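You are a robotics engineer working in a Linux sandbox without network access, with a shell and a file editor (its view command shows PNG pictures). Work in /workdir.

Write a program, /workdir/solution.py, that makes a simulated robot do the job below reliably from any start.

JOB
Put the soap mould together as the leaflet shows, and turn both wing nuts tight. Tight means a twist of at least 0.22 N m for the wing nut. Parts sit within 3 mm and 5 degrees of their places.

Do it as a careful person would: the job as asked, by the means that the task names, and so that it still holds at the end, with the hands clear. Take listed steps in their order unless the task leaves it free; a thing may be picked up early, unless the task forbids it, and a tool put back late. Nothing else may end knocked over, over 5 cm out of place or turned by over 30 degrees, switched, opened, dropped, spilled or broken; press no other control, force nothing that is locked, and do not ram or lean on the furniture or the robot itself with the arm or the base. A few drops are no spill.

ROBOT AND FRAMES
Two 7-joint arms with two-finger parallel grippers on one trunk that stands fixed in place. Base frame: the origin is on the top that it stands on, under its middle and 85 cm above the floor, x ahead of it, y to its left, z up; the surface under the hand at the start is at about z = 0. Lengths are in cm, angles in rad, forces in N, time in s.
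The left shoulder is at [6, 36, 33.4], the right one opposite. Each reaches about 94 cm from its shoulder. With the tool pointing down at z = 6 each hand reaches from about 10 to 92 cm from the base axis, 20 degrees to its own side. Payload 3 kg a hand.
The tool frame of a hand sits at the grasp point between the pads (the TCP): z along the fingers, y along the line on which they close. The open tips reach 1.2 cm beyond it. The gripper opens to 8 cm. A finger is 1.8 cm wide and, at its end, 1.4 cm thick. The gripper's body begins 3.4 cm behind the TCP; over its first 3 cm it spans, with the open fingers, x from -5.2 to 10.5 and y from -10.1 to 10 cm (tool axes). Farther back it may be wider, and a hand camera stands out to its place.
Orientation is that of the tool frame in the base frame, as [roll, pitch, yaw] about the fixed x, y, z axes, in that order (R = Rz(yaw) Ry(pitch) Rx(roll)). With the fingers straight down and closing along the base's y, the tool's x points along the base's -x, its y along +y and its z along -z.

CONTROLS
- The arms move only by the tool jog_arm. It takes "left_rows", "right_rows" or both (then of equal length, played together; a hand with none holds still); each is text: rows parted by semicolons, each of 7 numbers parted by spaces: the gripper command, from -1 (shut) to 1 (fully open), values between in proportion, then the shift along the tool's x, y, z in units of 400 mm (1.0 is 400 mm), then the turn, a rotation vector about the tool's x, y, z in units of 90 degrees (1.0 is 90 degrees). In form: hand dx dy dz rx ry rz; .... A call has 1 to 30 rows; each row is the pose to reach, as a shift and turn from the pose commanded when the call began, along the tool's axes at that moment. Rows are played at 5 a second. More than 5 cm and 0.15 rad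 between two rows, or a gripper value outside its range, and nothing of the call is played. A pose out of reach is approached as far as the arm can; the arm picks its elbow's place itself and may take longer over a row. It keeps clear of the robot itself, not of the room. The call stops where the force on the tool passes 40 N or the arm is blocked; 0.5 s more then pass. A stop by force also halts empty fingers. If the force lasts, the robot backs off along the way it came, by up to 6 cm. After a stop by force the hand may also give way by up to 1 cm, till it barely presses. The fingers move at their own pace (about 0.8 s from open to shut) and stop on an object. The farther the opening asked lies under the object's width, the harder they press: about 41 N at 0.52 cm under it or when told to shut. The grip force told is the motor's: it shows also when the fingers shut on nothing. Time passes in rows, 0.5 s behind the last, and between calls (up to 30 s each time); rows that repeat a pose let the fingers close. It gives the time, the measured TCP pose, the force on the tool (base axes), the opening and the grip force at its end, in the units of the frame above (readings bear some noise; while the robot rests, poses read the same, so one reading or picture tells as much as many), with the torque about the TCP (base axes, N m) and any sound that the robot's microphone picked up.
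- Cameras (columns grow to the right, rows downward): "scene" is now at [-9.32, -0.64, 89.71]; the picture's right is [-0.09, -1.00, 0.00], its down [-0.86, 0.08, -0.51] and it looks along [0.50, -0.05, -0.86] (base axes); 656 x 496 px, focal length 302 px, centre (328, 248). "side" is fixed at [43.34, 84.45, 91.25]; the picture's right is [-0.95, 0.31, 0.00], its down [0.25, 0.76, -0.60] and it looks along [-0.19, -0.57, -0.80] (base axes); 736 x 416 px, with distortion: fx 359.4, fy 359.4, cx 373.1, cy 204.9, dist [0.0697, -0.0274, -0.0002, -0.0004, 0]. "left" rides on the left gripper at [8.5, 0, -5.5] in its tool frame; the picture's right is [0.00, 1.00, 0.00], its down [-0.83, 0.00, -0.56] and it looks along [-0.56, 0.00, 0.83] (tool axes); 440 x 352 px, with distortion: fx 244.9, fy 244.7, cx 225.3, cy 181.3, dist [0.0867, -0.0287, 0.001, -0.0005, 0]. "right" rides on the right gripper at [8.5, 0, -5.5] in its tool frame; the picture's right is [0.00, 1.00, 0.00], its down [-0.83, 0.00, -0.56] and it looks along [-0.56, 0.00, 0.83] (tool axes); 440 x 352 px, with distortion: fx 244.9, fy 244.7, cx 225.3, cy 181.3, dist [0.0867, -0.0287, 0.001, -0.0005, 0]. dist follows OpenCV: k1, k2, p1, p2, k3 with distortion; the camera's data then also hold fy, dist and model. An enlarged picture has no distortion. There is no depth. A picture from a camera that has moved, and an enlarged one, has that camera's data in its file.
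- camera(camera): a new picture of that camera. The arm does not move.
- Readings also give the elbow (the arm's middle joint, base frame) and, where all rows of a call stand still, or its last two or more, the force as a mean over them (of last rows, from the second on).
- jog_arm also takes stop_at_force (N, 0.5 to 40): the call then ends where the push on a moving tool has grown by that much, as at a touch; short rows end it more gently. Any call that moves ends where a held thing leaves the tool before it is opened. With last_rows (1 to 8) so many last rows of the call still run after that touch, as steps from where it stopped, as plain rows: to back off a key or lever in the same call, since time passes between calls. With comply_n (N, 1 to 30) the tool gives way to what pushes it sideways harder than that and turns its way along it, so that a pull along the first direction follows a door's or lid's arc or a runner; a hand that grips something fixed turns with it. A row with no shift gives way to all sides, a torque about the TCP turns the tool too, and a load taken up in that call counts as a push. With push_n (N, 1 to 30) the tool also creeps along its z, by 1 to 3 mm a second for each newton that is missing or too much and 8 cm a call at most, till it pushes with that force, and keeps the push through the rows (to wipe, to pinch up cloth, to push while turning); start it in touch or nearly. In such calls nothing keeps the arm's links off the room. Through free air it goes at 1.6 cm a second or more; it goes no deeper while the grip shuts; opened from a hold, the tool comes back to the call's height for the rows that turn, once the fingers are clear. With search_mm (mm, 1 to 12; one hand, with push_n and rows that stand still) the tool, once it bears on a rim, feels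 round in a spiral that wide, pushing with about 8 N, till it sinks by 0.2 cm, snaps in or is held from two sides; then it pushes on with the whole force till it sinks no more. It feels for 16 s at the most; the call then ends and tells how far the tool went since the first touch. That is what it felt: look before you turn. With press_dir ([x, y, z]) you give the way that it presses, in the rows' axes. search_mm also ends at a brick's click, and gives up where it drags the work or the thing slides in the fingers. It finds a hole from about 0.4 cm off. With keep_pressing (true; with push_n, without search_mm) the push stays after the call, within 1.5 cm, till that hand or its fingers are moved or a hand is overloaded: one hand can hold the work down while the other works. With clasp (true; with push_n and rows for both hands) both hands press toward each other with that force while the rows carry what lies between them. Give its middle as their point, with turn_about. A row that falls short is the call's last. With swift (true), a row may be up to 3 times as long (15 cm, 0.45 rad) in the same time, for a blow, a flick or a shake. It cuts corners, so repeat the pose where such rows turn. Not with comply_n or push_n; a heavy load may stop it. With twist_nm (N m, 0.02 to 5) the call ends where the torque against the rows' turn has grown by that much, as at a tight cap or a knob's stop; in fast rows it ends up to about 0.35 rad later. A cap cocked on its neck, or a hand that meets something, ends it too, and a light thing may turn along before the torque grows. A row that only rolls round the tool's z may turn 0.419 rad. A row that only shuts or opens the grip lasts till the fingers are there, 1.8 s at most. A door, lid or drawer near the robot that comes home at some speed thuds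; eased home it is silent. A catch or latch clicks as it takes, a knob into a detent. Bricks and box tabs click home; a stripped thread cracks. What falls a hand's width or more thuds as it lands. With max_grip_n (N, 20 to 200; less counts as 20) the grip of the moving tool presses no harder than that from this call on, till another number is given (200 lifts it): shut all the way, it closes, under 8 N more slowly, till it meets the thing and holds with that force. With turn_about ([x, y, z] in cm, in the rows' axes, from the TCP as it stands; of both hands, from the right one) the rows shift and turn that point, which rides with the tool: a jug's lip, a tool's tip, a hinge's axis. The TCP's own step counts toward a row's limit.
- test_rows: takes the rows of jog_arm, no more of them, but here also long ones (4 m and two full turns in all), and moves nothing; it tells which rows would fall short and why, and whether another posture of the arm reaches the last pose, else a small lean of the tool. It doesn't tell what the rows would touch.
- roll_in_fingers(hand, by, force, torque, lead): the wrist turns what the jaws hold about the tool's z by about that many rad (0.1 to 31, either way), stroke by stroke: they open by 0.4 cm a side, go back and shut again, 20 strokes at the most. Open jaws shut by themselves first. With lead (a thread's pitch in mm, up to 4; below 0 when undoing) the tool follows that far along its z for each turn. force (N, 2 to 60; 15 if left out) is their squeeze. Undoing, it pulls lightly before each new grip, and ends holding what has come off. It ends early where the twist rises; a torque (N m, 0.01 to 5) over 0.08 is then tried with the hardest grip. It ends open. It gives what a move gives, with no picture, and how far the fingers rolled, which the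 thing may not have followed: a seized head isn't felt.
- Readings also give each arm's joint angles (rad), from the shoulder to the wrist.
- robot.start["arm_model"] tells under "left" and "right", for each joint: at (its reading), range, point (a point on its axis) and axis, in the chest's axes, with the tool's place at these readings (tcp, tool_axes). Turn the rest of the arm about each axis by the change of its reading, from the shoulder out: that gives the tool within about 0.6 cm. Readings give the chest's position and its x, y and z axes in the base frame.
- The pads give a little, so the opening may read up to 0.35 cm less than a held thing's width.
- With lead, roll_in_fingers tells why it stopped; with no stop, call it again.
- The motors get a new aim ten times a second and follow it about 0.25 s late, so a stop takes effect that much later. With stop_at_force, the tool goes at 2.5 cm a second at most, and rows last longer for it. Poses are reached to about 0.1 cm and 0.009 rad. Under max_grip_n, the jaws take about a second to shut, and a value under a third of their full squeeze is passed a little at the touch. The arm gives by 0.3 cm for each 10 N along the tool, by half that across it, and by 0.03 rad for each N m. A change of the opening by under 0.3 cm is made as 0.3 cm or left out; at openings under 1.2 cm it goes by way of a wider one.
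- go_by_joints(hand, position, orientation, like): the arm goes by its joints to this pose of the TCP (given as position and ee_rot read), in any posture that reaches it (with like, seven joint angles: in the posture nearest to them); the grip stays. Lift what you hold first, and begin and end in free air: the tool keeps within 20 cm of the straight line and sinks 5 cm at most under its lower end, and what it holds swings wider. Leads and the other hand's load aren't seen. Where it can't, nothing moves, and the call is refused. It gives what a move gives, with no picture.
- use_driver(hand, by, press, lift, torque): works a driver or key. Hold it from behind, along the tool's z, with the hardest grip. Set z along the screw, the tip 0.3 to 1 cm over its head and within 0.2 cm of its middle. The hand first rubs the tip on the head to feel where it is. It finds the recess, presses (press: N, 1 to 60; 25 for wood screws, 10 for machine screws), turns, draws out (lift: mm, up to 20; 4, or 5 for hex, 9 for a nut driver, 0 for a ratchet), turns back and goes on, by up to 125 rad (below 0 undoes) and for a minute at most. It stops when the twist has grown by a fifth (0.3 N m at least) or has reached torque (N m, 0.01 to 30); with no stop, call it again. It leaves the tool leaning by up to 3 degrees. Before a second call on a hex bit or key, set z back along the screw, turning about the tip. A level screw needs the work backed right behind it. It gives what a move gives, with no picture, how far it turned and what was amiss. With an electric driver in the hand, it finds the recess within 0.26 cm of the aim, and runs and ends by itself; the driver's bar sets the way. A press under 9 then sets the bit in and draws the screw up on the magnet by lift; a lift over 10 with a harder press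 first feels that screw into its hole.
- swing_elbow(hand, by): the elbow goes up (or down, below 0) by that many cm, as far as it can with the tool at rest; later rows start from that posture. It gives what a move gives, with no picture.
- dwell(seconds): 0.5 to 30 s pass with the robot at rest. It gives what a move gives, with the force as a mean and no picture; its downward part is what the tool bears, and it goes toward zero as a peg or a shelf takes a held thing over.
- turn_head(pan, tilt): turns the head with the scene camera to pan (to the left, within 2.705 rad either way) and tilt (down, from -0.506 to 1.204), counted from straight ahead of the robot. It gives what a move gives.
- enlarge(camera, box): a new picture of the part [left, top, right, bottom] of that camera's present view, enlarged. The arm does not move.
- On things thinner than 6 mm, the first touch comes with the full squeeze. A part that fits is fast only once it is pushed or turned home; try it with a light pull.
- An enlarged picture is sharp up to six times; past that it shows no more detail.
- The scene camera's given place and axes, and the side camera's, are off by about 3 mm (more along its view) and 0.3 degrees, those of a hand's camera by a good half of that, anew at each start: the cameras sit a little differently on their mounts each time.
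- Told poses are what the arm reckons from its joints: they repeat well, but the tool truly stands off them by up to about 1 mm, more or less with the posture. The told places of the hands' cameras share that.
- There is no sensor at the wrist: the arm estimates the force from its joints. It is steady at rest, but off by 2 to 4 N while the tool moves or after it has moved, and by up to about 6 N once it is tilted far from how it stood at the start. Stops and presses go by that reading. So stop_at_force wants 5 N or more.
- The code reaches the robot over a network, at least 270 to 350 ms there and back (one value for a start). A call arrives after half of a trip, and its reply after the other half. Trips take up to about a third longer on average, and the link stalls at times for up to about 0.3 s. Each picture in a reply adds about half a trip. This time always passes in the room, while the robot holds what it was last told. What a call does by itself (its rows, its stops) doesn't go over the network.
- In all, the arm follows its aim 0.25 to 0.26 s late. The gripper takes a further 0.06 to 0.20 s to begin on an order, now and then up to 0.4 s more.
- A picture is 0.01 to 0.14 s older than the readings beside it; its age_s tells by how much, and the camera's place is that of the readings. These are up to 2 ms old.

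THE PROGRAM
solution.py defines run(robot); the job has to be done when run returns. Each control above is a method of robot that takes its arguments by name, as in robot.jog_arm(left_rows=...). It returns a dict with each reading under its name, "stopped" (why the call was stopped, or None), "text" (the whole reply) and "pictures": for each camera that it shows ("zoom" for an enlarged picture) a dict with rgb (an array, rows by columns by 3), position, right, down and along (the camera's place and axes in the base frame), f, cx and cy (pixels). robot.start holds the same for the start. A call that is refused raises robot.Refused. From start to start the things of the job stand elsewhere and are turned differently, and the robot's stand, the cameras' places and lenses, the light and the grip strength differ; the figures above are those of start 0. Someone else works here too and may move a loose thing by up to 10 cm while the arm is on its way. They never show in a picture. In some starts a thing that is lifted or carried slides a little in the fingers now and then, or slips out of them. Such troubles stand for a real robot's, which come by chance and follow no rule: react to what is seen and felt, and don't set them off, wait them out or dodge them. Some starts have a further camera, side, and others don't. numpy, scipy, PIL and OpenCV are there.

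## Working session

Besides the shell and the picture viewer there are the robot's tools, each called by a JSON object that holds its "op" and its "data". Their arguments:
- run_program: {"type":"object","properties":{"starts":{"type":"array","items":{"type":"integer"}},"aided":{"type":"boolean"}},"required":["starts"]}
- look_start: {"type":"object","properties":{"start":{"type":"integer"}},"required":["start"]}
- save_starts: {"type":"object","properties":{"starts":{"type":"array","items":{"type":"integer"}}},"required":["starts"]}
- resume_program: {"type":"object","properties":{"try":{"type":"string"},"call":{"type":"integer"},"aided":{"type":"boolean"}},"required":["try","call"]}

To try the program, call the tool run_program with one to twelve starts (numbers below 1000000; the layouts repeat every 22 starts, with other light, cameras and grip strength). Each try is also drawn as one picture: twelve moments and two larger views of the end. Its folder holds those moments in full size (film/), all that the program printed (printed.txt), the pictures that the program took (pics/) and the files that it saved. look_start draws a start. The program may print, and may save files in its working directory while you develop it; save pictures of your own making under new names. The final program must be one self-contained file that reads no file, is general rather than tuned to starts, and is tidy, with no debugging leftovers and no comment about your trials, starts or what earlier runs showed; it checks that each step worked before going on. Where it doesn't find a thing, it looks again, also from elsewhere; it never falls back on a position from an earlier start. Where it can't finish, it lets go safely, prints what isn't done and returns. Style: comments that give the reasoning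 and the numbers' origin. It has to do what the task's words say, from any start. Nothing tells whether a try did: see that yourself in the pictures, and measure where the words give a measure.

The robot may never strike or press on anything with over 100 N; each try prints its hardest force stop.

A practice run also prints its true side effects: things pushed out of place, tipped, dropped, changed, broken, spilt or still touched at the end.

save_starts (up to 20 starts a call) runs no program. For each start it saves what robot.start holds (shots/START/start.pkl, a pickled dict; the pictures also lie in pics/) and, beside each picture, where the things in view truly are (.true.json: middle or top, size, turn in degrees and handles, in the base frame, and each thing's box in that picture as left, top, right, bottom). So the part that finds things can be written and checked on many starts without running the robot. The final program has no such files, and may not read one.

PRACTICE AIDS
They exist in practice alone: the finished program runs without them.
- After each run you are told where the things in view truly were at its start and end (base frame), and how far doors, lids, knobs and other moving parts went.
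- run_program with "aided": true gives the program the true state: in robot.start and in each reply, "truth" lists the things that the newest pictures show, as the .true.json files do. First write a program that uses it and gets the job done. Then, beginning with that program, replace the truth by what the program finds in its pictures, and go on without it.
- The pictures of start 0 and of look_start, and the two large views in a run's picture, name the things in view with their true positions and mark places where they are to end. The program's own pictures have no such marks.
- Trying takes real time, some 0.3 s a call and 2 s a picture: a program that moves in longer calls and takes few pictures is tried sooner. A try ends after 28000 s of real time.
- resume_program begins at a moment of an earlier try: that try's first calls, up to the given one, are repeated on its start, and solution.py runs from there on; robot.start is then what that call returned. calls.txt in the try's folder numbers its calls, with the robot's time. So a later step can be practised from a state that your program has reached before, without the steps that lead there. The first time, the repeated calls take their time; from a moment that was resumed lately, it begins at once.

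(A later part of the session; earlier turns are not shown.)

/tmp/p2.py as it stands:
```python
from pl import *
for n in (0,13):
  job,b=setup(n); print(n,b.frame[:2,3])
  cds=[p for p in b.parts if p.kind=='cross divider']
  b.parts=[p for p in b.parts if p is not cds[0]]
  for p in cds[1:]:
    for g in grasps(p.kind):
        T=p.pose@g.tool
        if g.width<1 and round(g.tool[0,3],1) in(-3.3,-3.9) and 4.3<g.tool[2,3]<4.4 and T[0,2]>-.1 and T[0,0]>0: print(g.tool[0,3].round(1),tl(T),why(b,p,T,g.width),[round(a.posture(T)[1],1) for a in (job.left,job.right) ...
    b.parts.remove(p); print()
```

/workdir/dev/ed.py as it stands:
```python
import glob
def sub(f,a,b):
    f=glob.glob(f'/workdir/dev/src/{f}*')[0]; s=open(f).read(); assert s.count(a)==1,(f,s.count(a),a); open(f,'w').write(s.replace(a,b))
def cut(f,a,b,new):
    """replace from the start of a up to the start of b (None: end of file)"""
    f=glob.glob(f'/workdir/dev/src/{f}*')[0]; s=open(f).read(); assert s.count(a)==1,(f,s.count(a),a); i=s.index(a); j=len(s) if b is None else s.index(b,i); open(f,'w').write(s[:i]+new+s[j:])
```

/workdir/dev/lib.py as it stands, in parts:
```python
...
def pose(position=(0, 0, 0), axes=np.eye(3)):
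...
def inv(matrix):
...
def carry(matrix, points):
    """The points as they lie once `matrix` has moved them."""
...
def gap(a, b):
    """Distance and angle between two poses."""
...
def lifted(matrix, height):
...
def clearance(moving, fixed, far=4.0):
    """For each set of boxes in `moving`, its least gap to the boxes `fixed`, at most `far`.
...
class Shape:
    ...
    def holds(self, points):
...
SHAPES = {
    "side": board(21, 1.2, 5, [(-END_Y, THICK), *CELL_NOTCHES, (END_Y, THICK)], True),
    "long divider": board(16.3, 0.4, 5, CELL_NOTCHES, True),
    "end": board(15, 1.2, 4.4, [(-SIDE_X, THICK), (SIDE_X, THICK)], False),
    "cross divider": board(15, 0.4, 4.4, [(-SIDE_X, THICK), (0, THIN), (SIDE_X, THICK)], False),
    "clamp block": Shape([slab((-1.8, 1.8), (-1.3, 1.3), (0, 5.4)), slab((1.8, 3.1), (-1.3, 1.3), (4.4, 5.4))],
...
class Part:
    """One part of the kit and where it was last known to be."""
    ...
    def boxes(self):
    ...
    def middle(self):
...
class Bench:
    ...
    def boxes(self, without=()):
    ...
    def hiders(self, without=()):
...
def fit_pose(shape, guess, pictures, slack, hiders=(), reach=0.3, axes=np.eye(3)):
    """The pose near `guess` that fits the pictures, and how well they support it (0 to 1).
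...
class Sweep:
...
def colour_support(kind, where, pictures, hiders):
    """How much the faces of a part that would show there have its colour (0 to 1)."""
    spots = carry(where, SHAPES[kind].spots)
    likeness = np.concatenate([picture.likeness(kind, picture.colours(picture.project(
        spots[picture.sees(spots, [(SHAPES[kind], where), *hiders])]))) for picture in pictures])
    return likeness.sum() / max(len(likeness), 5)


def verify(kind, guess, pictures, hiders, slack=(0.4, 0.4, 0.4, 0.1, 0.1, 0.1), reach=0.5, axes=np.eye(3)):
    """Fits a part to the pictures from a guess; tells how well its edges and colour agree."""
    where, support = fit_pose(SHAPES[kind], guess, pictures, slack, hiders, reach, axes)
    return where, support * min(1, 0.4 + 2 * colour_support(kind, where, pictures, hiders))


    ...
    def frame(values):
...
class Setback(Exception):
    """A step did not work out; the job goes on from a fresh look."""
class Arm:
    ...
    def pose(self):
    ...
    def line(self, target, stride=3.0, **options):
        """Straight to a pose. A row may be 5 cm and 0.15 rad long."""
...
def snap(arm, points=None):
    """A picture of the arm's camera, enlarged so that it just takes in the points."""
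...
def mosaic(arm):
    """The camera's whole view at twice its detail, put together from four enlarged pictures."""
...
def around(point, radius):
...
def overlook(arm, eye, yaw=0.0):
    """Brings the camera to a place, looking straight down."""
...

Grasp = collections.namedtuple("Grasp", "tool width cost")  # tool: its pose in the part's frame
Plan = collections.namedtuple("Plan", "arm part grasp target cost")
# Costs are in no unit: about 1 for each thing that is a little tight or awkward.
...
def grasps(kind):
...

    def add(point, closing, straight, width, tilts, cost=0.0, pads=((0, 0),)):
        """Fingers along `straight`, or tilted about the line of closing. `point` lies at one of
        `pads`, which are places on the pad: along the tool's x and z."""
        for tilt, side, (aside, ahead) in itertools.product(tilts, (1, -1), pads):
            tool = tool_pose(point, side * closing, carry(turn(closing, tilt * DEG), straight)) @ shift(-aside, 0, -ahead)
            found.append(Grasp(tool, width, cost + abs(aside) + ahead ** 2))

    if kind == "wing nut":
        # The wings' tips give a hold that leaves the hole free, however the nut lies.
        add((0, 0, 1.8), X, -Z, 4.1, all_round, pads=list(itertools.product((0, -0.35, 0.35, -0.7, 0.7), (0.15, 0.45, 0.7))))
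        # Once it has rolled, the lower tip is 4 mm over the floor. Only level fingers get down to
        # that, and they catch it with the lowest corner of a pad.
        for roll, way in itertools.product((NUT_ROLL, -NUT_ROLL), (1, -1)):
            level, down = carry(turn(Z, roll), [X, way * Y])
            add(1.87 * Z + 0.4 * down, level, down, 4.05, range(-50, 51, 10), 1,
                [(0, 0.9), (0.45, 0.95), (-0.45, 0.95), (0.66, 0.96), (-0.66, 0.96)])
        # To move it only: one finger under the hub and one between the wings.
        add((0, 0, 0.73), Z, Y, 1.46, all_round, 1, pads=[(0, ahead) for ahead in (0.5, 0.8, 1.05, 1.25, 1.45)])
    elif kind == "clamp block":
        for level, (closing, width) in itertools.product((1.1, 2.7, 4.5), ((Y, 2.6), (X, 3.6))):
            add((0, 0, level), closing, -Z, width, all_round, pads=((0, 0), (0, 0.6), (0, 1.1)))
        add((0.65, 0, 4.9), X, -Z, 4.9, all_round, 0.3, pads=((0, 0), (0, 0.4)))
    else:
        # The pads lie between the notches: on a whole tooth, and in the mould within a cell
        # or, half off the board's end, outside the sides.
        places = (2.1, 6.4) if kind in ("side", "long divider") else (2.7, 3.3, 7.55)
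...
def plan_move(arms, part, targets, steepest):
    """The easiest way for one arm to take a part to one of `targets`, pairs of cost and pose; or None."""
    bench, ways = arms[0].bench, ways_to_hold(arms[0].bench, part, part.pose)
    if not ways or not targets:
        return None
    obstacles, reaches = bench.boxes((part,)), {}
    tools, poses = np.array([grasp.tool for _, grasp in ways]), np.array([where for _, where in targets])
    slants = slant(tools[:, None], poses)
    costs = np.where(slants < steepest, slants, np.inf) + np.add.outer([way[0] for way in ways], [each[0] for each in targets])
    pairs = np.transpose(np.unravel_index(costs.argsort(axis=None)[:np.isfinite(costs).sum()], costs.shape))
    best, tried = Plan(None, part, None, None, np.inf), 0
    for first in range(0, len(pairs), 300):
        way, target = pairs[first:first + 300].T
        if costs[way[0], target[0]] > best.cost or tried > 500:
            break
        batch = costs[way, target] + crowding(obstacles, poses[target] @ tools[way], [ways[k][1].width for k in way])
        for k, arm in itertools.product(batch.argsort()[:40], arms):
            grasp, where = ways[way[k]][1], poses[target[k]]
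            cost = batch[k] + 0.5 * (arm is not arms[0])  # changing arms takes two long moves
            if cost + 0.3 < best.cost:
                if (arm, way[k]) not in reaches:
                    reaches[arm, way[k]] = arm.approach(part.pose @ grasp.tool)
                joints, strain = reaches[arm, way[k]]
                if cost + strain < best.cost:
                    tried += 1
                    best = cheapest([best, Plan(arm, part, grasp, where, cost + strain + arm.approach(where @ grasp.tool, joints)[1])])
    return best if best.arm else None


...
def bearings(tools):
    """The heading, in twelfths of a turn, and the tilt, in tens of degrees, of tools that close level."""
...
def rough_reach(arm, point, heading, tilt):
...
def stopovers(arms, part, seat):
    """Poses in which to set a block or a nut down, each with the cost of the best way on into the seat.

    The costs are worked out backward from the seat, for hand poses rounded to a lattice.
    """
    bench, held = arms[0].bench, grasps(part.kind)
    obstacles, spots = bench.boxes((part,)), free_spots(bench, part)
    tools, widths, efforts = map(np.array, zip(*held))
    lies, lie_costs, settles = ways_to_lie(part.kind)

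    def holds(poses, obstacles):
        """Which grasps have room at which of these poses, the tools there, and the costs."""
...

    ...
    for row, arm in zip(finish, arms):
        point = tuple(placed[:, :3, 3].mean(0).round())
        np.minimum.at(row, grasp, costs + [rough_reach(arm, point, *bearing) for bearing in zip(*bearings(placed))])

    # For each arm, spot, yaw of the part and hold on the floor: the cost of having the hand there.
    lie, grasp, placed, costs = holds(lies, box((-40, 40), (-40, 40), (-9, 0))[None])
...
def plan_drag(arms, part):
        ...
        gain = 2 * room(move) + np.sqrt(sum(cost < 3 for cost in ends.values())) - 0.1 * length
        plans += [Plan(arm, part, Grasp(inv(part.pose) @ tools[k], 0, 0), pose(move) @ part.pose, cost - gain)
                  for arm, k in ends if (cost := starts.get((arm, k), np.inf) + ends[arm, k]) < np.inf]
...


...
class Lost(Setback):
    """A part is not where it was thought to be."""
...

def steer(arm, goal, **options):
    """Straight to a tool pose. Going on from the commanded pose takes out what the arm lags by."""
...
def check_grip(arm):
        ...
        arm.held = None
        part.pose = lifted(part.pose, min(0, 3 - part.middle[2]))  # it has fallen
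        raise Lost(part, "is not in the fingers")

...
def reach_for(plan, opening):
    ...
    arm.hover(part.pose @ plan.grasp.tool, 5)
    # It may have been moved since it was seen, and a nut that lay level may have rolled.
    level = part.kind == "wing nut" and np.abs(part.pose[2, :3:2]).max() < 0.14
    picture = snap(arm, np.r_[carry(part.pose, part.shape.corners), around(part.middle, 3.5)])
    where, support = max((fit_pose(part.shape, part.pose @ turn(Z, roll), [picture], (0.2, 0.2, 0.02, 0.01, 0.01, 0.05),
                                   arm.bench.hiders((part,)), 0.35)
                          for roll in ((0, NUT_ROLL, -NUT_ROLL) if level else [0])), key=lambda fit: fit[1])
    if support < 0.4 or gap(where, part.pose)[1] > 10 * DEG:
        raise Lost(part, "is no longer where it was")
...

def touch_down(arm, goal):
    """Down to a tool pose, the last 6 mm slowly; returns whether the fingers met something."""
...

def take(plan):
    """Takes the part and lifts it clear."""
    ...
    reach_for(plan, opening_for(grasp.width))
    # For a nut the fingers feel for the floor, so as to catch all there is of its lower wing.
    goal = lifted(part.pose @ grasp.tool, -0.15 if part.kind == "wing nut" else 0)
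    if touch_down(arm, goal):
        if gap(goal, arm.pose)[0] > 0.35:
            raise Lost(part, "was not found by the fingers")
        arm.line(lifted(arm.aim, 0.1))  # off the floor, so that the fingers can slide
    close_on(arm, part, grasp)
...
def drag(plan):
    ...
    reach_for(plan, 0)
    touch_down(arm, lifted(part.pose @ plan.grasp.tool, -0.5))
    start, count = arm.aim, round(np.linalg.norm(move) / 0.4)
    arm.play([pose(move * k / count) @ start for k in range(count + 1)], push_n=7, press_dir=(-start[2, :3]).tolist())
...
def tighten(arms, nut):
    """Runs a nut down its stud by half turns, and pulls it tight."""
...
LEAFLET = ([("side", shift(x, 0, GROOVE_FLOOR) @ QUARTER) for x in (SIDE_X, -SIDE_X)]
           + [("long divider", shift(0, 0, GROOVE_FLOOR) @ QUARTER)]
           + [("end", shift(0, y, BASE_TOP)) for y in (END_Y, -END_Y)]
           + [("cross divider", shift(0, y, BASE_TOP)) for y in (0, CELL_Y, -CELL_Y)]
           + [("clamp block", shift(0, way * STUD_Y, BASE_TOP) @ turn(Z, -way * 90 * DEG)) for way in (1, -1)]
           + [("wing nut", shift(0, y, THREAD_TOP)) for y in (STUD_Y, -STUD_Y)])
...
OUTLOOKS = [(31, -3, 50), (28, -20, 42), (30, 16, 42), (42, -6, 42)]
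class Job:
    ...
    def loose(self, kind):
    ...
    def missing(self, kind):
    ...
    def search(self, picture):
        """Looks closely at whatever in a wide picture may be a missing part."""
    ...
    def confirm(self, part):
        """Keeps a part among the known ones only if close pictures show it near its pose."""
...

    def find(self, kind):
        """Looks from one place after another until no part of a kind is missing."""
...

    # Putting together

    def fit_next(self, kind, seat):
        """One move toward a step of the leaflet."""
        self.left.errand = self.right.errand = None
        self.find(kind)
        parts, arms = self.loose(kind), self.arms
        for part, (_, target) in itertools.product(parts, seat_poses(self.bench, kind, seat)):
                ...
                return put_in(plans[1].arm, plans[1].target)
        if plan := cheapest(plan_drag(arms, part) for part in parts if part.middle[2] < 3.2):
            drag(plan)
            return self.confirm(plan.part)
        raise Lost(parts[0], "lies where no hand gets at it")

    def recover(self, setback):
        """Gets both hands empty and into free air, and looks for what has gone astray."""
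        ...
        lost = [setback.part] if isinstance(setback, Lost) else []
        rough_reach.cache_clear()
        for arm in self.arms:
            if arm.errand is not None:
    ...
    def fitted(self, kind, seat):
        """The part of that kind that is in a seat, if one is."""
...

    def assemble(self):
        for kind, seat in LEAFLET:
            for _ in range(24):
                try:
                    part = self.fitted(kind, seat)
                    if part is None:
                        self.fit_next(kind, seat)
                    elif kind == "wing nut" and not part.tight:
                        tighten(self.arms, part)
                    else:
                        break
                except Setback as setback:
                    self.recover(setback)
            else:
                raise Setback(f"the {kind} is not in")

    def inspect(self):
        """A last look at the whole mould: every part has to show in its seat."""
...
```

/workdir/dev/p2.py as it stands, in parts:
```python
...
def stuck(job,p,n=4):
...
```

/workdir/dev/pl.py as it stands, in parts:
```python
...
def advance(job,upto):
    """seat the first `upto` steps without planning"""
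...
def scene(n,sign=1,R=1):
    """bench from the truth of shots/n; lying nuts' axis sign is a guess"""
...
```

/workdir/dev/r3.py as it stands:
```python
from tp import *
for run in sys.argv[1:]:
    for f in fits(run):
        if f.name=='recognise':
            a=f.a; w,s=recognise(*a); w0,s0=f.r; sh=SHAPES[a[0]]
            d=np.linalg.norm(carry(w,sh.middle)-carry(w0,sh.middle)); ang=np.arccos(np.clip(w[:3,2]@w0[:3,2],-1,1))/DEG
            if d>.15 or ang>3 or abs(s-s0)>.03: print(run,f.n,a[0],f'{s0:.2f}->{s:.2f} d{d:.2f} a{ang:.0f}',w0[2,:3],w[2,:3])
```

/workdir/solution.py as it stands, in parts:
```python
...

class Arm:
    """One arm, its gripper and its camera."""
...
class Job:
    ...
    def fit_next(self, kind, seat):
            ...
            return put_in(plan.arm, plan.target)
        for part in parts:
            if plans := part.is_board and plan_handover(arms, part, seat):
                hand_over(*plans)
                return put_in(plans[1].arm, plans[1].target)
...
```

```bash
cd /workdir
cat > /tmp/edit.py <<'E'
from ed import *
sub('60','''Grasp = collections.namedtuple("Grasp", "tool width cost")  # tool: its pose in the part's frame
''','''# tool: the tool's pose in the part's frame. firm: whether the hold stands the push into a seat.
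Grasp = collections.namedtuple("Grasp", "tool width cost firm", defaults=(0, 0, True))
''')
sub('60','''    def add(point, closing, straight, width, tilts, cost=0.0, pads=((0, 0),)):''','''    def add(point, closing, straight, width, tilts, cost=0.0, pads=((0, 0),), firm=True):''')
sub('60','''Grasp(tool, width, cost + abs(aside) + ahead ** 2))''','''Grasp(tool, width, cost + abs(aside) + ahead ** 2, firm))''')
sub('60','''(0.66, 0.96), (-0.66, 0.96)])''','''(0.66, 0.96), (-0.66, 0.96)], firm=False)''')
sub('60','''pads=[(0, ahead) for ahead in (0.5, 0.8, 1.05, 1.25, 1.45)])''','''[(0, ahead) for ahead in (0.5, 0.8, 1.05, 1.25, 1.45)], firm=False)''')
sub('60','''    costs = np.where(slants < steepest, slants, np.inf) + np.add.outer([way[0] for way in ways], [each[0] for each in targets])
''','''    # Seats lie higher than any floor, and take a firm hold.
    allowed = (slants < steepest) & np.logical_or.outer([grasp.firm for _, grasp in ways], poses[:, 2, 3] < 7)
    costs = np.where(allowed, slants, np.inf) + np.add.outer([way[0] for way in ways], [each[0] for each in targets])
''')
sub('60','''    tools, widths, efforts = map(np.array, zip(*held))''','''    tools, widths, efforts, firm = map(np.array, zip(*held))''')
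sub('60','''for bearing in zip(*bearings(placed))])
''','''for bearing in zip(*bearings(placed))])
    finish[:, ~firm] = np.inf
''')
sub('60','''Grasp(inv(part.pose) @ tools[k], 0, 0)''','''Grasp(inv(part.pose) @ tools[k])''')
E
PYTHONPATH=dev python /tmp/edit.py; (time dev/par dev/p1.py "0 1 2 3 4 5" "6 7 8 9 10 11") 2>&1 | tail -120
```

```text
== 0
   wing  via l c17.0 s0.2 w1.46 tilt -6->-6 up0.00 at [ 18. -19.] 37
   wing  via l c12.7 s0.2 w4.05 tilt 40->-30 up0.94 at [ 19. -18.] 18
   wing  fit l c2.7 s0.0 w4.1 tilt 20->20 up1.00 at [32. 15.] 3
   wing  NONE NONE 10
== 1
   wing  via l c11.3 s0.2 w4.05 tilt 40->-30 up0.94 at [ 24. -23.] 48
   wing  fit l c1.0 s0.0 w4.1 tilt 0->0 up1.00 at [37. 10.] 1
   wing  NONE NONE 10
== 2
   clamp via l c3.3 s0.7 w4.9 tilt 0->0 up1.00 at [ 26. -13.] 22
   wing  via l c12.9 s0.0 w4.1 tilt -10->50 up0.87 at [ 26. -19.] 50
   wing  fit l c2.4 s0.0 w4.1 tilt 0->0 up1.00 at [37. 20.] 3
   wing  via l c15.7 s0.4 w1.46 tilt 4->4 up0.00 at [ 23. -14.] 15
   wing  via l c11.5 s0.2 w4.05 tilt 40->-30 up0.94 at [ 24. -13.] 12
   wing  fit l c1.1 s0.0 w4.1 tilt 0->0 up1.00 at [37. -3.] 1
== 3
   clamp via l c16.7 s0.0 w3.6 tilt 10->10 up0.00 at [26. -4.] 26
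   clamp via r c11.6 s0.7 w4.9 tilt 40->-50 up1.00 at [24. -6.] 4
   wing  via l c11.3 s0.0 w4.1 tilt 30->-30 up0.87 at [ 24. -18.] 52
   wing  fit l c1.5 s0.0 w4.1 tilt 0->0 up1.00 at [37. 15.] 1
   wing  via l c14.4 s0.4 w1.46 tilt 4->4 up0.00 at [ 24. -17.] 13
   wing  via l c10.7 s0.2 w4.05 tilt -30->40 up0.94 at [ 24. -24.] 10
   wing  fit l c0.4 s0.0 w4.1 tilt 0->0 up1.00 at [37. -8.] 0
== 4
   wing  via l c13.6 s0.2 w4.05 tilt -20->40 up0.87 at [ 19. -17.] 41
   wing  fit l c3.1 s0.0 w4.1 tilt 0->0 up1.00 at [32. 15.] 3
   wing  via l c19.2 s0.2 w4.05 tilt 0->0 up0.00 at [ 18. -19.] 12
   wing  via l c11.4 s0.2 w4.05 tilt 40->-30 up0.94 at [ 19. -18.] 9
   wing  fit l c1.0 s0.0 w4.1 tilt 0->0 up1.00 at [32. -8.] 1
== 5
   wing  via l c15.7 s0.2 w1.46 tilt 6->6 up0.00 at [ 24. -16.] 59
   wing  via l c11.7 s0.2 w4.05 tilt 40->-30 up0.94 at [ 24. -23.] 25
   wing  fit l c1.0 s0.0 w4.1 tilt 0->0 up1.00 at [37. 10.] 1
   wing  via l c15.2 s-0.2 w1.46 tilt 26->-6 up0.00 at [ 23. -24.] 13
   wing  via l c10.7 s-0.2 w4.05 tilt 40->-30 up0.94 at [ 24. -23.] 9
   wing  fit l c0.3 s0.0 w4.1 tilt 0->0 up1.00 at [ 37. -13.] 0
== 6
   clamp via l c14.4 s0.0 w3.6 tilt -20->-20 up0.00 at [ 14. -22.] 19
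   clamp via l c9.7 s0.7 w4.9 tilt -30->60 up1.00 at [ 27. -13.] 3
   wing  via l c17.1 s0.4 w1.46 tilt 4->4 up0.00 at [ 24. -12.] 48
   wing  via l c12.0 s0.2 w4.05 tilt -30->40 up0.94 at [ 24. -19.] 25
   wing  fit l c2.4 s0.0 w4.1 tilt 0->0 up1.00 at [37. 20.] 2
   wing  via l c16.7 s0.3 w1.46 tilt 6->6 up0.00 at [ 24. -12.] 14
   wing  via l c10.8 s0.2 w4.05 tilt -30->40 up0.94 at [ 26. -13.] 10
   wing  fit l c1.1 s0.0 w4.1 tilt 0->0 up1.00 at [37. -3.] 1
== 7
   clamp NONE NONE 28
   wing  fit l c1.3 s0.0 w4.1 tilt 10->10 up1.00 at [37. 10.] 1
   wing  via l c15.0 s0.4 w1.46 tilt 4->4 up0.00 at [ 23. -24.] 33
   wing  via l c10.7 s0.2 w4.05 tilt 40->-30 up0.94 at [ 24. -23.] 10
   wing  fit l c0.3 s0.0 w4.1 tilt 0->0 up1.00 at [ 37. -13.] 0
== 8
   wing  fit r c2.0 s0.0 w4.1 tilt 10->10 up1.00 at [37. 15.] 1
   wing  via l c13.2 s0.2 w4.05 tilt 0->61 up0.87 at [ 23. -18.] 49
   wing  fit l c0.8 s0.0 w4.1 tilt 0->0 up1.00 at [37. -8.] 0
== 9
   wing  via l c16.7 s-0.0 w1.46 tilt 0->16 up0.00 at [ 23. -24.] 58
   wing  via l c11.4 s0.2 w4.05 tilt 40->-30 up0.94 at [ 24. -23.] 22
   wing  fit l c1.0 s0.0 w4.1 tilt 0->0 up1.00 at [37. 10.] 1
   wing  via l c17.8 s0.2 w4.05 tilt 0->0 up0.00 at [ 24. -16.] 13
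   wing  via l c10.9 s0.2 w4.05 tilt 40->-30 up0.94 at [ 24. -23.] 10
   wing  fit l c0.3 s0.0 w4.1 tilt 0->0 up1.00 at [ 37. -13.] 0
== 10
   wing  fit l c1.3 s0.0 w4.1 tilt 10->10 up1.00 at [37. 10.] 1
   wing  via l c11.1 s0.0 w4.1 tilt 30->-30 up0.87 at [ 24. -23.] 44
   wing  fit l c0.3 s0.0 w4.1 tilt 0->0 up1.00 at [ 37. -13.] 0
== 11
   wing  via l c11.8 s0.2 w4.05 tilt 40->-30 up0.94 at [ 24. -18.] 60
   wing  fit l c2.0 s0.0 w4.1 tilt 0->0 up1.00 at [37. 15.] 2
   wing  via l c12.3 s0.2 w4.05 tilt 30->-30 up0.87 at [ 24. -18.] 14
   wing  fit l c0.9 s0.0 w4.1 tilt 0->0 up1.00 at [37. -8.] 0

real	8m36.123s
user	15m21.160s
sys	0m53.697s
```

```bash
cd /workdir && W=170 dev/lg 031_start0 | grep "nut" | grep -v "recognise\|spin" | head; cat > dev/q1.py <<'E'
from p2 import *
for sign,R in ((1,1),(1,-1),(-1,1)):
  job,b=scene(0,sign,R); advance(job,10)
  ns=sorted(job.loose('wing nut'),key=lambda p:p.middle[1]); ns[0].pose=b.frame@LEAFLET[10][1]; ns[0].seat=LEAFLET[10][1]
  stuck(job,ns[1])
E
dev/py dev/q1.py
```

```text
 264 478.2 take right nut c11.4 at[0. 0.96 1.54] w4.10 tilt 31->-30 from [-17.14 -9.87 1.75] r[ 90.7 0.3 129.2] to [-12.48 21. 1.34] r[ 30. 0. -89.9]
 268 513.6 recover SETBACK the nut is no longer where it was
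 273 520.5 take left nut c13.7 at[-0. 1.05 0.73] w1.46 tilt 1->-16 from [-13.89 -17.67 1.76] r[ 91.2 0.8 -102.4] to [-13.52 -21.9 1.74] r[ 90. -16. 150.1]
 281 569.3 recover SETBACK the nut is no longer where it was
 286 577.6 take left nut c13.2 at[0.18 1.03 0.73] w1.46 tilt 6->6 from [-13.74 -17.47 1.74] r[ 89.5 -16.2 -102.4] to [-13.52 -21.9 1.74] r[ 90. -16. 150.1]
 303 640.7 take left nut c12.8 at[0.21 0.73 1.78] w4.05 tilt 29->-30 from [-13.84 -17.99 1.74] r[ 89. -15.8 37.1] to [-12.48 -21. 1.34] r[ 29. -7.9 -75.9]
 323 705.8 take left nut c2.7 at[0. 0.37 1.89] w4.10 tilt 10->10 from [-12.33 -21.14 0.96] r[ -0.2 1.3 -73.2] to [ 0. 11.45 8.7 ] r[ 0. 0. -90.]
 344 750.8 tighten STATE nut
 421 918.3 take right nut c17.6 at[0.2 0.7 1.58] w4.05 tilt 21->20 from [-16.96 -10. 1.76] r[ 91.1 -14.5 128.4] to [-14.03 21. 1.74] r[ 90. -16. 90.1]
 444 967.9 take right nut c8.0 at[0.21 0.73 1.78] w4.05 tilt 30->-60 from [-13.99 21.13 1.74] r[ 90.2 -15.9 89.5] to [ 0. -11.45 8.7 ] r[ 0. 0. -120.]
  wing nut [15.4 -6.   1.7] [-16.35  -9.17] X [-0.6   0.75  0.28] Z [0.78 0.63 0.  ]
   ways 12 reach [] unreach [(4.05, -10), (4.05, 0), (4.05, 10), (4.05, 20)]
     1.46 6 [0.09 0.49 0.73] f0:0.01@[-3, -1, 0] b6:-0.15@[0, -4, 5]
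     1.46 6 [0.14 0.79 0.73] f0:0.31@[-3, -1, 0] b6:-0.15@[0, -4, 5]
     4.1 0 [0.   0.7  2.15] f3:-0.74@[-3, -1, 0] b6:0.76@[0, 0, 1]
     4.1 0 [0.  0.7 1.1] f3:-0.74@[-3, -1, 0] b6:1.46@[0, 0, 1]
     4.05 0 [0.15 0.54 1.21] f3:0.16@[-3, -1, 0] b6:1.47@[-32, -3, 2]
     4.05 0 [0.15 0.54 2.53] f3:0.16@[-3, -1, 0] b6:2.49@[-32, -3, 2]
  wing nut [15.4 -6.   1.7] [-16.35  -9.17] X [-0.6   0.75 -0.28] Z [0.78 0.63 0.  ]
   ways 17 reach [(4.1, 10, np.float64(2.4), [0.9, inf]), (4.1, 20, np.float64(2.7), [1.2, inf]), (4.1, 10, np.float64(2.7), [0.9, inf]), (4.1, 30, np.float64(3.0), [1.0, 0.5]), (4.1, 40, np.float64(3.8), [0.5, 0.1])] unreach [(4.05, -10), (4.05, 0), (4.05, 10), (4.05, 20)]
     1.46 -6 [-0.25  1.43  0.73] f0:0.95@[-3, -1, 0] b6:-0.04@[0, -4, 5]
     1.46 6 [-0.25  1.43  0.73] f3:0.95@[-3, -1, 0] b6:-0.04@[0, -4, 5]
     4.1 40 [0.   0.99 1.71] f0:0.15@[-2, -3, -4] b7:0.54@[0, 0, 1]
     4.1 10 [0.   0.81 1.23] f0:0.13@[-2, -3, -4] b6:1.36@[-32, -3, 2]
     4.05 0 [-0.15  0.54  1.21] f3:0.16@[-3, -1, 0] b6:1.47@[-32, -3, 2]
     4.05 0 [-0.15  0.54  2.53] f0:0.16@[-3, -1, 0] b6:2.49@[-32, -3, 2]
  wing nut [15.4 -6.   1.7] [-16.35  -9.17] X [-0.6   0.75 -0.28] Z [-0.78 -0.63  0.  ]
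   ways 22 reach [(4.1, 30, np.float64(2.9), [inf, 1.3]), (4.1, 20, np.float64(3.4), [1.2, inf]), (4.1, -10, np.float64(3.4), [0.9, inf]), (4.1, 10, np.float64(3.4), [0.9, inf]), (4.1, 40, np.float64(3.6), [0.4, 0.4]), (4.05, 30, np.float64(4.3), [0.3, 1.1]), (4.05, 40, np.float64(5.6), [0.2, 0.2])] unreach [(4.05, -10), (4.05, 0), (4.05, 10), (4.05, 20)]
     1.46 6 [-0.25 -1.43  0.73] f3:0.95@[-3, -1, 0] b6:-0.20@[0, -4, 5]
     1.46 -6 [-0.25 -1.43  0.73] f0:0.95@[-3, -1, 0] b6:-0.20@[0, -4, 5]
     4.1 40 [ 0.   -0.99  1.89] f0:0.15@[-2, -3, -4] b7:0.72@[-3, -1, 0]
     4.1 30 [ 0.   -0.96  2.06] f0:0.13@[-2, -3, -4] b6:1.42@[-2, -3, -4]
     4.05 0 [-0.15 -0.54  2.53] f3:0.16@[-3, -1, 0] b6:0.56@[-32, -3, 2]
     4.05 0 [-0.15 -0.54  2.53] f0:0.16@[-3, -1, 0] b6:0.56@[-32, -3, 2]
```

```bash
cd /workdir && cat > /tmp/edit.py <<'E'
from ed import *
cut('70','''    # It may have been moved since it was seen''','''    if support < 0.4 or gap''','''    picture = snap(arm, np.r_[carry(part.pose, part.shape.corners), around(part.middle, 3.5)])
    where, support = fit_pose(part.shape, part.pose, [picture], (0.2, 0.2, 0.02, 0.01, 0.01, 0.05), arm.bench.hiders((part,)), 0.35)
''')
sub('70','''        part.pose = lifted(part.pose, min(0, 3 - part.middle[2]))  # it has fallen
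''','''        # The first place to look for it is on whatever lies under the hand.
        falls = np.array([lifted(part.pose, -depth) for depth in np.arange(0, 60, 0.5)])
        part.pose = falls[(clearance(falls[:, None] @ part.shape.boxes, arm.bench.boxes((part,))) < 0).argmax()]
''')
sub('70','''    # For a nut the fingers feel for the floor, so as to catch all there is of its lower wing.
    goal = lifted(part.pose @ grasp.tool, -0.15 if part.kind == "wing nut" else 0)
    if touch_down(arm, goal):
        if gap(goal, arm.pose)[0] > 0.35:
            raise Lost(part, "was not found by the fingers")
''','''    # For a lying nut the fingers feel for the floor, so as to catch all there is of it.
    goal = part.pose @ grasp.tool
    if touch_down(arm, lifted(goal, 0 if grasp.firm else -0.3)):
        if gap(goal, arm.pose)[0] > 0.3:
            raise Lost(part, "was not found by the fingers")
''')
sub('70','''    touch_down(arm, lifted(part.pose @ plan.grasp.tool, -0.5))
''','''    if not touch_down(arm, part.pose @ plan.grasp.tool, 1):
        raise Lost(part, "was not found by the fingers")
''')
cut('70','def touch_down','def take','''def touch_down(arm, goal, beyond):
    """Down to a tool pose and so far beyond it, from 6 mm over it slowly; returns whether the fingers met something."""
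    arm.line(lifted(goal, 2.5))
    return (steer(arm, lifted(goal, 0.6), stride=0.5, stop_at_force=8)
            or steer(arm, lifted(goal, -beyond), stride=0.1, stop_at_force=8))


''')
sub('70','touch_down(arm, lifted(goal, 0 if grasp.firm else -0.3))','touch_down(arm, goal, 0 if grasp.firm else 0.3)')
sub('70','''def steer(''','''class Stuck(Lost):
    """No way on is known: only a better look could bring one up."""


def steer(''')
sub('35','''    return where, support * min(1, 0.4 + 2 * colour_support(kind, where, pictures, hiders))
''','''    spots = carry(where, SHAPES[kind].spots)
    buried = sum(shape.holds(carry(inv(place), spots)).mean() for shape, place in hiders)  # in other things
    return where, support * min(1, 0.4 + 2 * colour_support(kind, where, pictures, hiders)) * (buried < 0.25)
''')
sub('35','''tells how well its edges and colour agree."""''','''tells how well its edges and colour agree, if it has room there."""''')
cut('80','''    def find(self''','''    # Putting together''','''    def find(self, kind, seat):
        """Looks until no part of a kind is missing: in the seat, which it may have slipped into, then all over."""
        if self.missing(kind):
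            self.confirm(Part(kind, self.bench.frame @ seat))
        for eye in OUTLOOKS:
            if self.missing(kind):
                overlook(self.left, eye)
                self.search(mosaic(self.left))
        if not self.loose(kind):
            raise Stuck(Part(kind, self.bench.frame @ seat), "is nowhere to be seen")

''')
sub('80','''        self.find(kind)
''','''        for part in self.loose("wing nut") * (kind == "wing nut"):
            if np.abs(part.pose[2, :3:2]).max() < 0.14:
                self.confirm(part)  # it lay level when it was seen, and may have rolled since
        self.find(kind, seat)
''')
sub('80','''if part.middle[2] < 3.2):''','''if part.middle[2] < 4.5):''')
sub('80','''raise Lost(parts[0], "lies where no hand gets at it")''','''raise Stuck(parts[0], "lies where no hand gets at it")''')
sub('80','''        rough_reach.cache_clear()
''','')
cut('80','''    def assemble''','''    def inspect''','''    def assemble(self):
        for kind, seat in LEAFLET:
            patience = 24  # moves and setbacks for one step
            while not (part := self.fitted(kind, seat)) or kind == "wing nut" and not part.tight:
                if patience <= 0:
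                    raise Setback(f"the {kind} is not {'tight' if part else 'in'}")
                patience -= 1
                try:
                    tighten(self.arms, part) if part else self.fit_next(kind, seat)
                except Setback as setback:
                    patience -= 7 * isinstance(setback, Stuck)
                    self.recover(setback)

''')
E
PYTHONPATH=dev python /tmp/edit.py; grep -n "Stuck" dev/src/*; cat dev/mock0.py | head -50; cat dev/build.sh dev/mk.py
```

```text
dev/src/70_hands.py:15:class Stuck(Lost):
dev/src/80_job.py:99:            raise Stuck(Part(kind, self.bench.frame @ seat), "is nowhere to be seen")
dev/src/80_job.py:132:        raise Stuck(parts[0], "lies where no hand gets at it")
dev/src/80_job.py:168:                    patience -= 7 * isinstance(setback, Stuck)
import sys,pickle,json,glob,runpy,numpy as np,os
sys.path.insert(0,'/workdir/dev')
from lib import *
class Refused(Exception): pass
class Mock:
    Refused=Refused
    def __init__(s,n):
        s.start=pickle.load(open(f'/workdir/shots/{n}/start.pkl','rb')); s.rd={k:v for k,v in s.start.items() if k!='pictures'}
        s.ch={k:Chain(s.start,k) for k in('left','right')}
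        tr={}
        for f in glob.glob(f'/workdir/shots/{n}/**/*.true.json',recursive=True):
            d=json.load(open(f)); d=d if isinstance(d,list) else d.get('things',d)
            for t in d:
                if 'centre' in t: tr[(t['name'],tuple(t['centre']))]=t
        s.truth=list(tr.values())
        cd=max([t['centre'] for t in s.truth if t['name']=='cross divider'],key=lambda c:c[1])
        if not any(t['name']=='mould base' for t in s.truth): s.truth.append(dict(name='mould base',centre=[cd[0]+1.45,cd[1]+23.1,5.3]))
        s.calls=0; s.start['truth']=s.truth
    def T(s,k): return pose(s.rd[k+'_position'],Rotation.from_euler('xyz',s.rd[k+'_ee_rot']).as_matrix())
    def put(s,k,T,q):
        s.rd[k+'_position']=T[:3,3].tolist(); s.rd[k+'_ee_rot']=Rotation.from_matrix(T[:3,:3]).as_euler('xyz').tolist(); s.rd[k+'_joint angles']=list(q); s.calls+=1
    def jog_arm(s,left_rows=None,right_rows=None,**o):
        for k,r in(('left',left_rows),('right',right_rows)):
            if r:
                T0=s.T(k); q=np.array(s.rd[k+'_joint angles'])
                for row in r.split(';'):
                    v=np.array(row.split(),float); T=T0@from_step(v[1:]*np.repeat([40,np.pi/2],3)); q=s.ch[k].solve(T,q)[0][0]
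                s.put(k,T,q); s.rd[k+'_gripper_width']=(v[0]+1)*4
        return dict(s.rd,stopped=None)
    def go_by_joints(s,hand,position,orientation,like):
        print('go',hand,np.round(position,1),np.round(like,2))
        s.put(hand,pose(position,Rotation.from_euler('xyz',orientation).as_matrix()),like); return dict(s.rd,stopped=None)
    def camera(s,camera): return dict(truth=list(s.truth))
    def enlarge(s,camera,box):
        print('  zoom',box); return dict(pictures=dict(zoom=s.start['pictures'][camera]))
if __name__=='__main__':
    os.chdir('/tmp')
    for n in sys.argv[1:]: runpy.run_path('/workdir/solution.py')['run'](Mock(int(n)))
#!/bin/bash
# build.sh [extra file appended]
cd /workdir; cat dev/src/*.py > dev/lib.py; cat dev/lib.py $@ > solution.py
"""mk.py [run_folder call]... [extra.py]: builds solution.py with the trace (and states to resume from)"""
import sys,glob,pickle,base64
src=''.join(open(f).read() for f in sorted(glob.glob('/workdir/dev/src/*.py')))
open('/workdir/dev/lib.py','w').write(src)
tr=open('/workdir/dev/trace.py').read().replace('#HOOKS',open('/workdir/dev/hooks.py').read())
a=sys.argv[1:]; out=[]
if len(a)%2: tr=tr.replace('_run = run',open(a.pop()).read()+'\n_run = run')
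for run,n in zip(a[::2],map(int,a[1::2])):
    d=pickle.load(open(glob.glob(f'/workdir/runs/{run}*/tape.pkl')[0],'rb')); k=d['resume'][0] if d['resume'] else 0; t=0
    for name,_,r in d['tape'][1:]:
        if k>=n: break
        if isinstance(r,dict): k+=1; t=r.get('t',t)
    out.append((n,base64.b64encode(d['states'][n]),t))
if out: tr=tr.replace('RESUMES = []',f'RESUMES = {out!r}')
open('/workdir/solution.py','w').write(src+tr)
```

```bash
cd /workdir && cat > /tmp/edit.py <<'E'
from ed import *
cut('70','class Stuck','def steer','')
sub('50','''class Arm:''','''class Stuck(Setback):
    """No way on is known, and only a better look could bring one up."""


class Arm:''')
sub('80','''raise Stuck(Part(kind, self.bench.frame @ seat), "is nowhere to be seen")''','''raise Stuck(f"no {kind} is to be seen")''')
sub('80','''        raise Stuck(parts[0], "lies where no hand gets at it")''','''        for part in parts:
            self.confirm(part)
        raise Stuck(f"no hand gets at the {kind}")''')
E
PYTHONPATH=dev python /tmp/edit.py; sed -i "s#glob.glob(f'/workdir/runs/{run}\*/tape.pkl')\[0\]#f'/workdir/runs/{run}/tape.pkl'#" dev/mk.py; python dev/mk.py && python -m pyflakes solution.py 2>&1 | head; dev/py dev/r3.py 031_start0 031_start5 2>&1 | tail -8
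```

```text
python3.13: No module named pyflakes
031_start5 315 wing nut 0.13->0.00 d0.29 a162 [ 1.    0.05 -0.09] [0.95 0.07 0.31]
```

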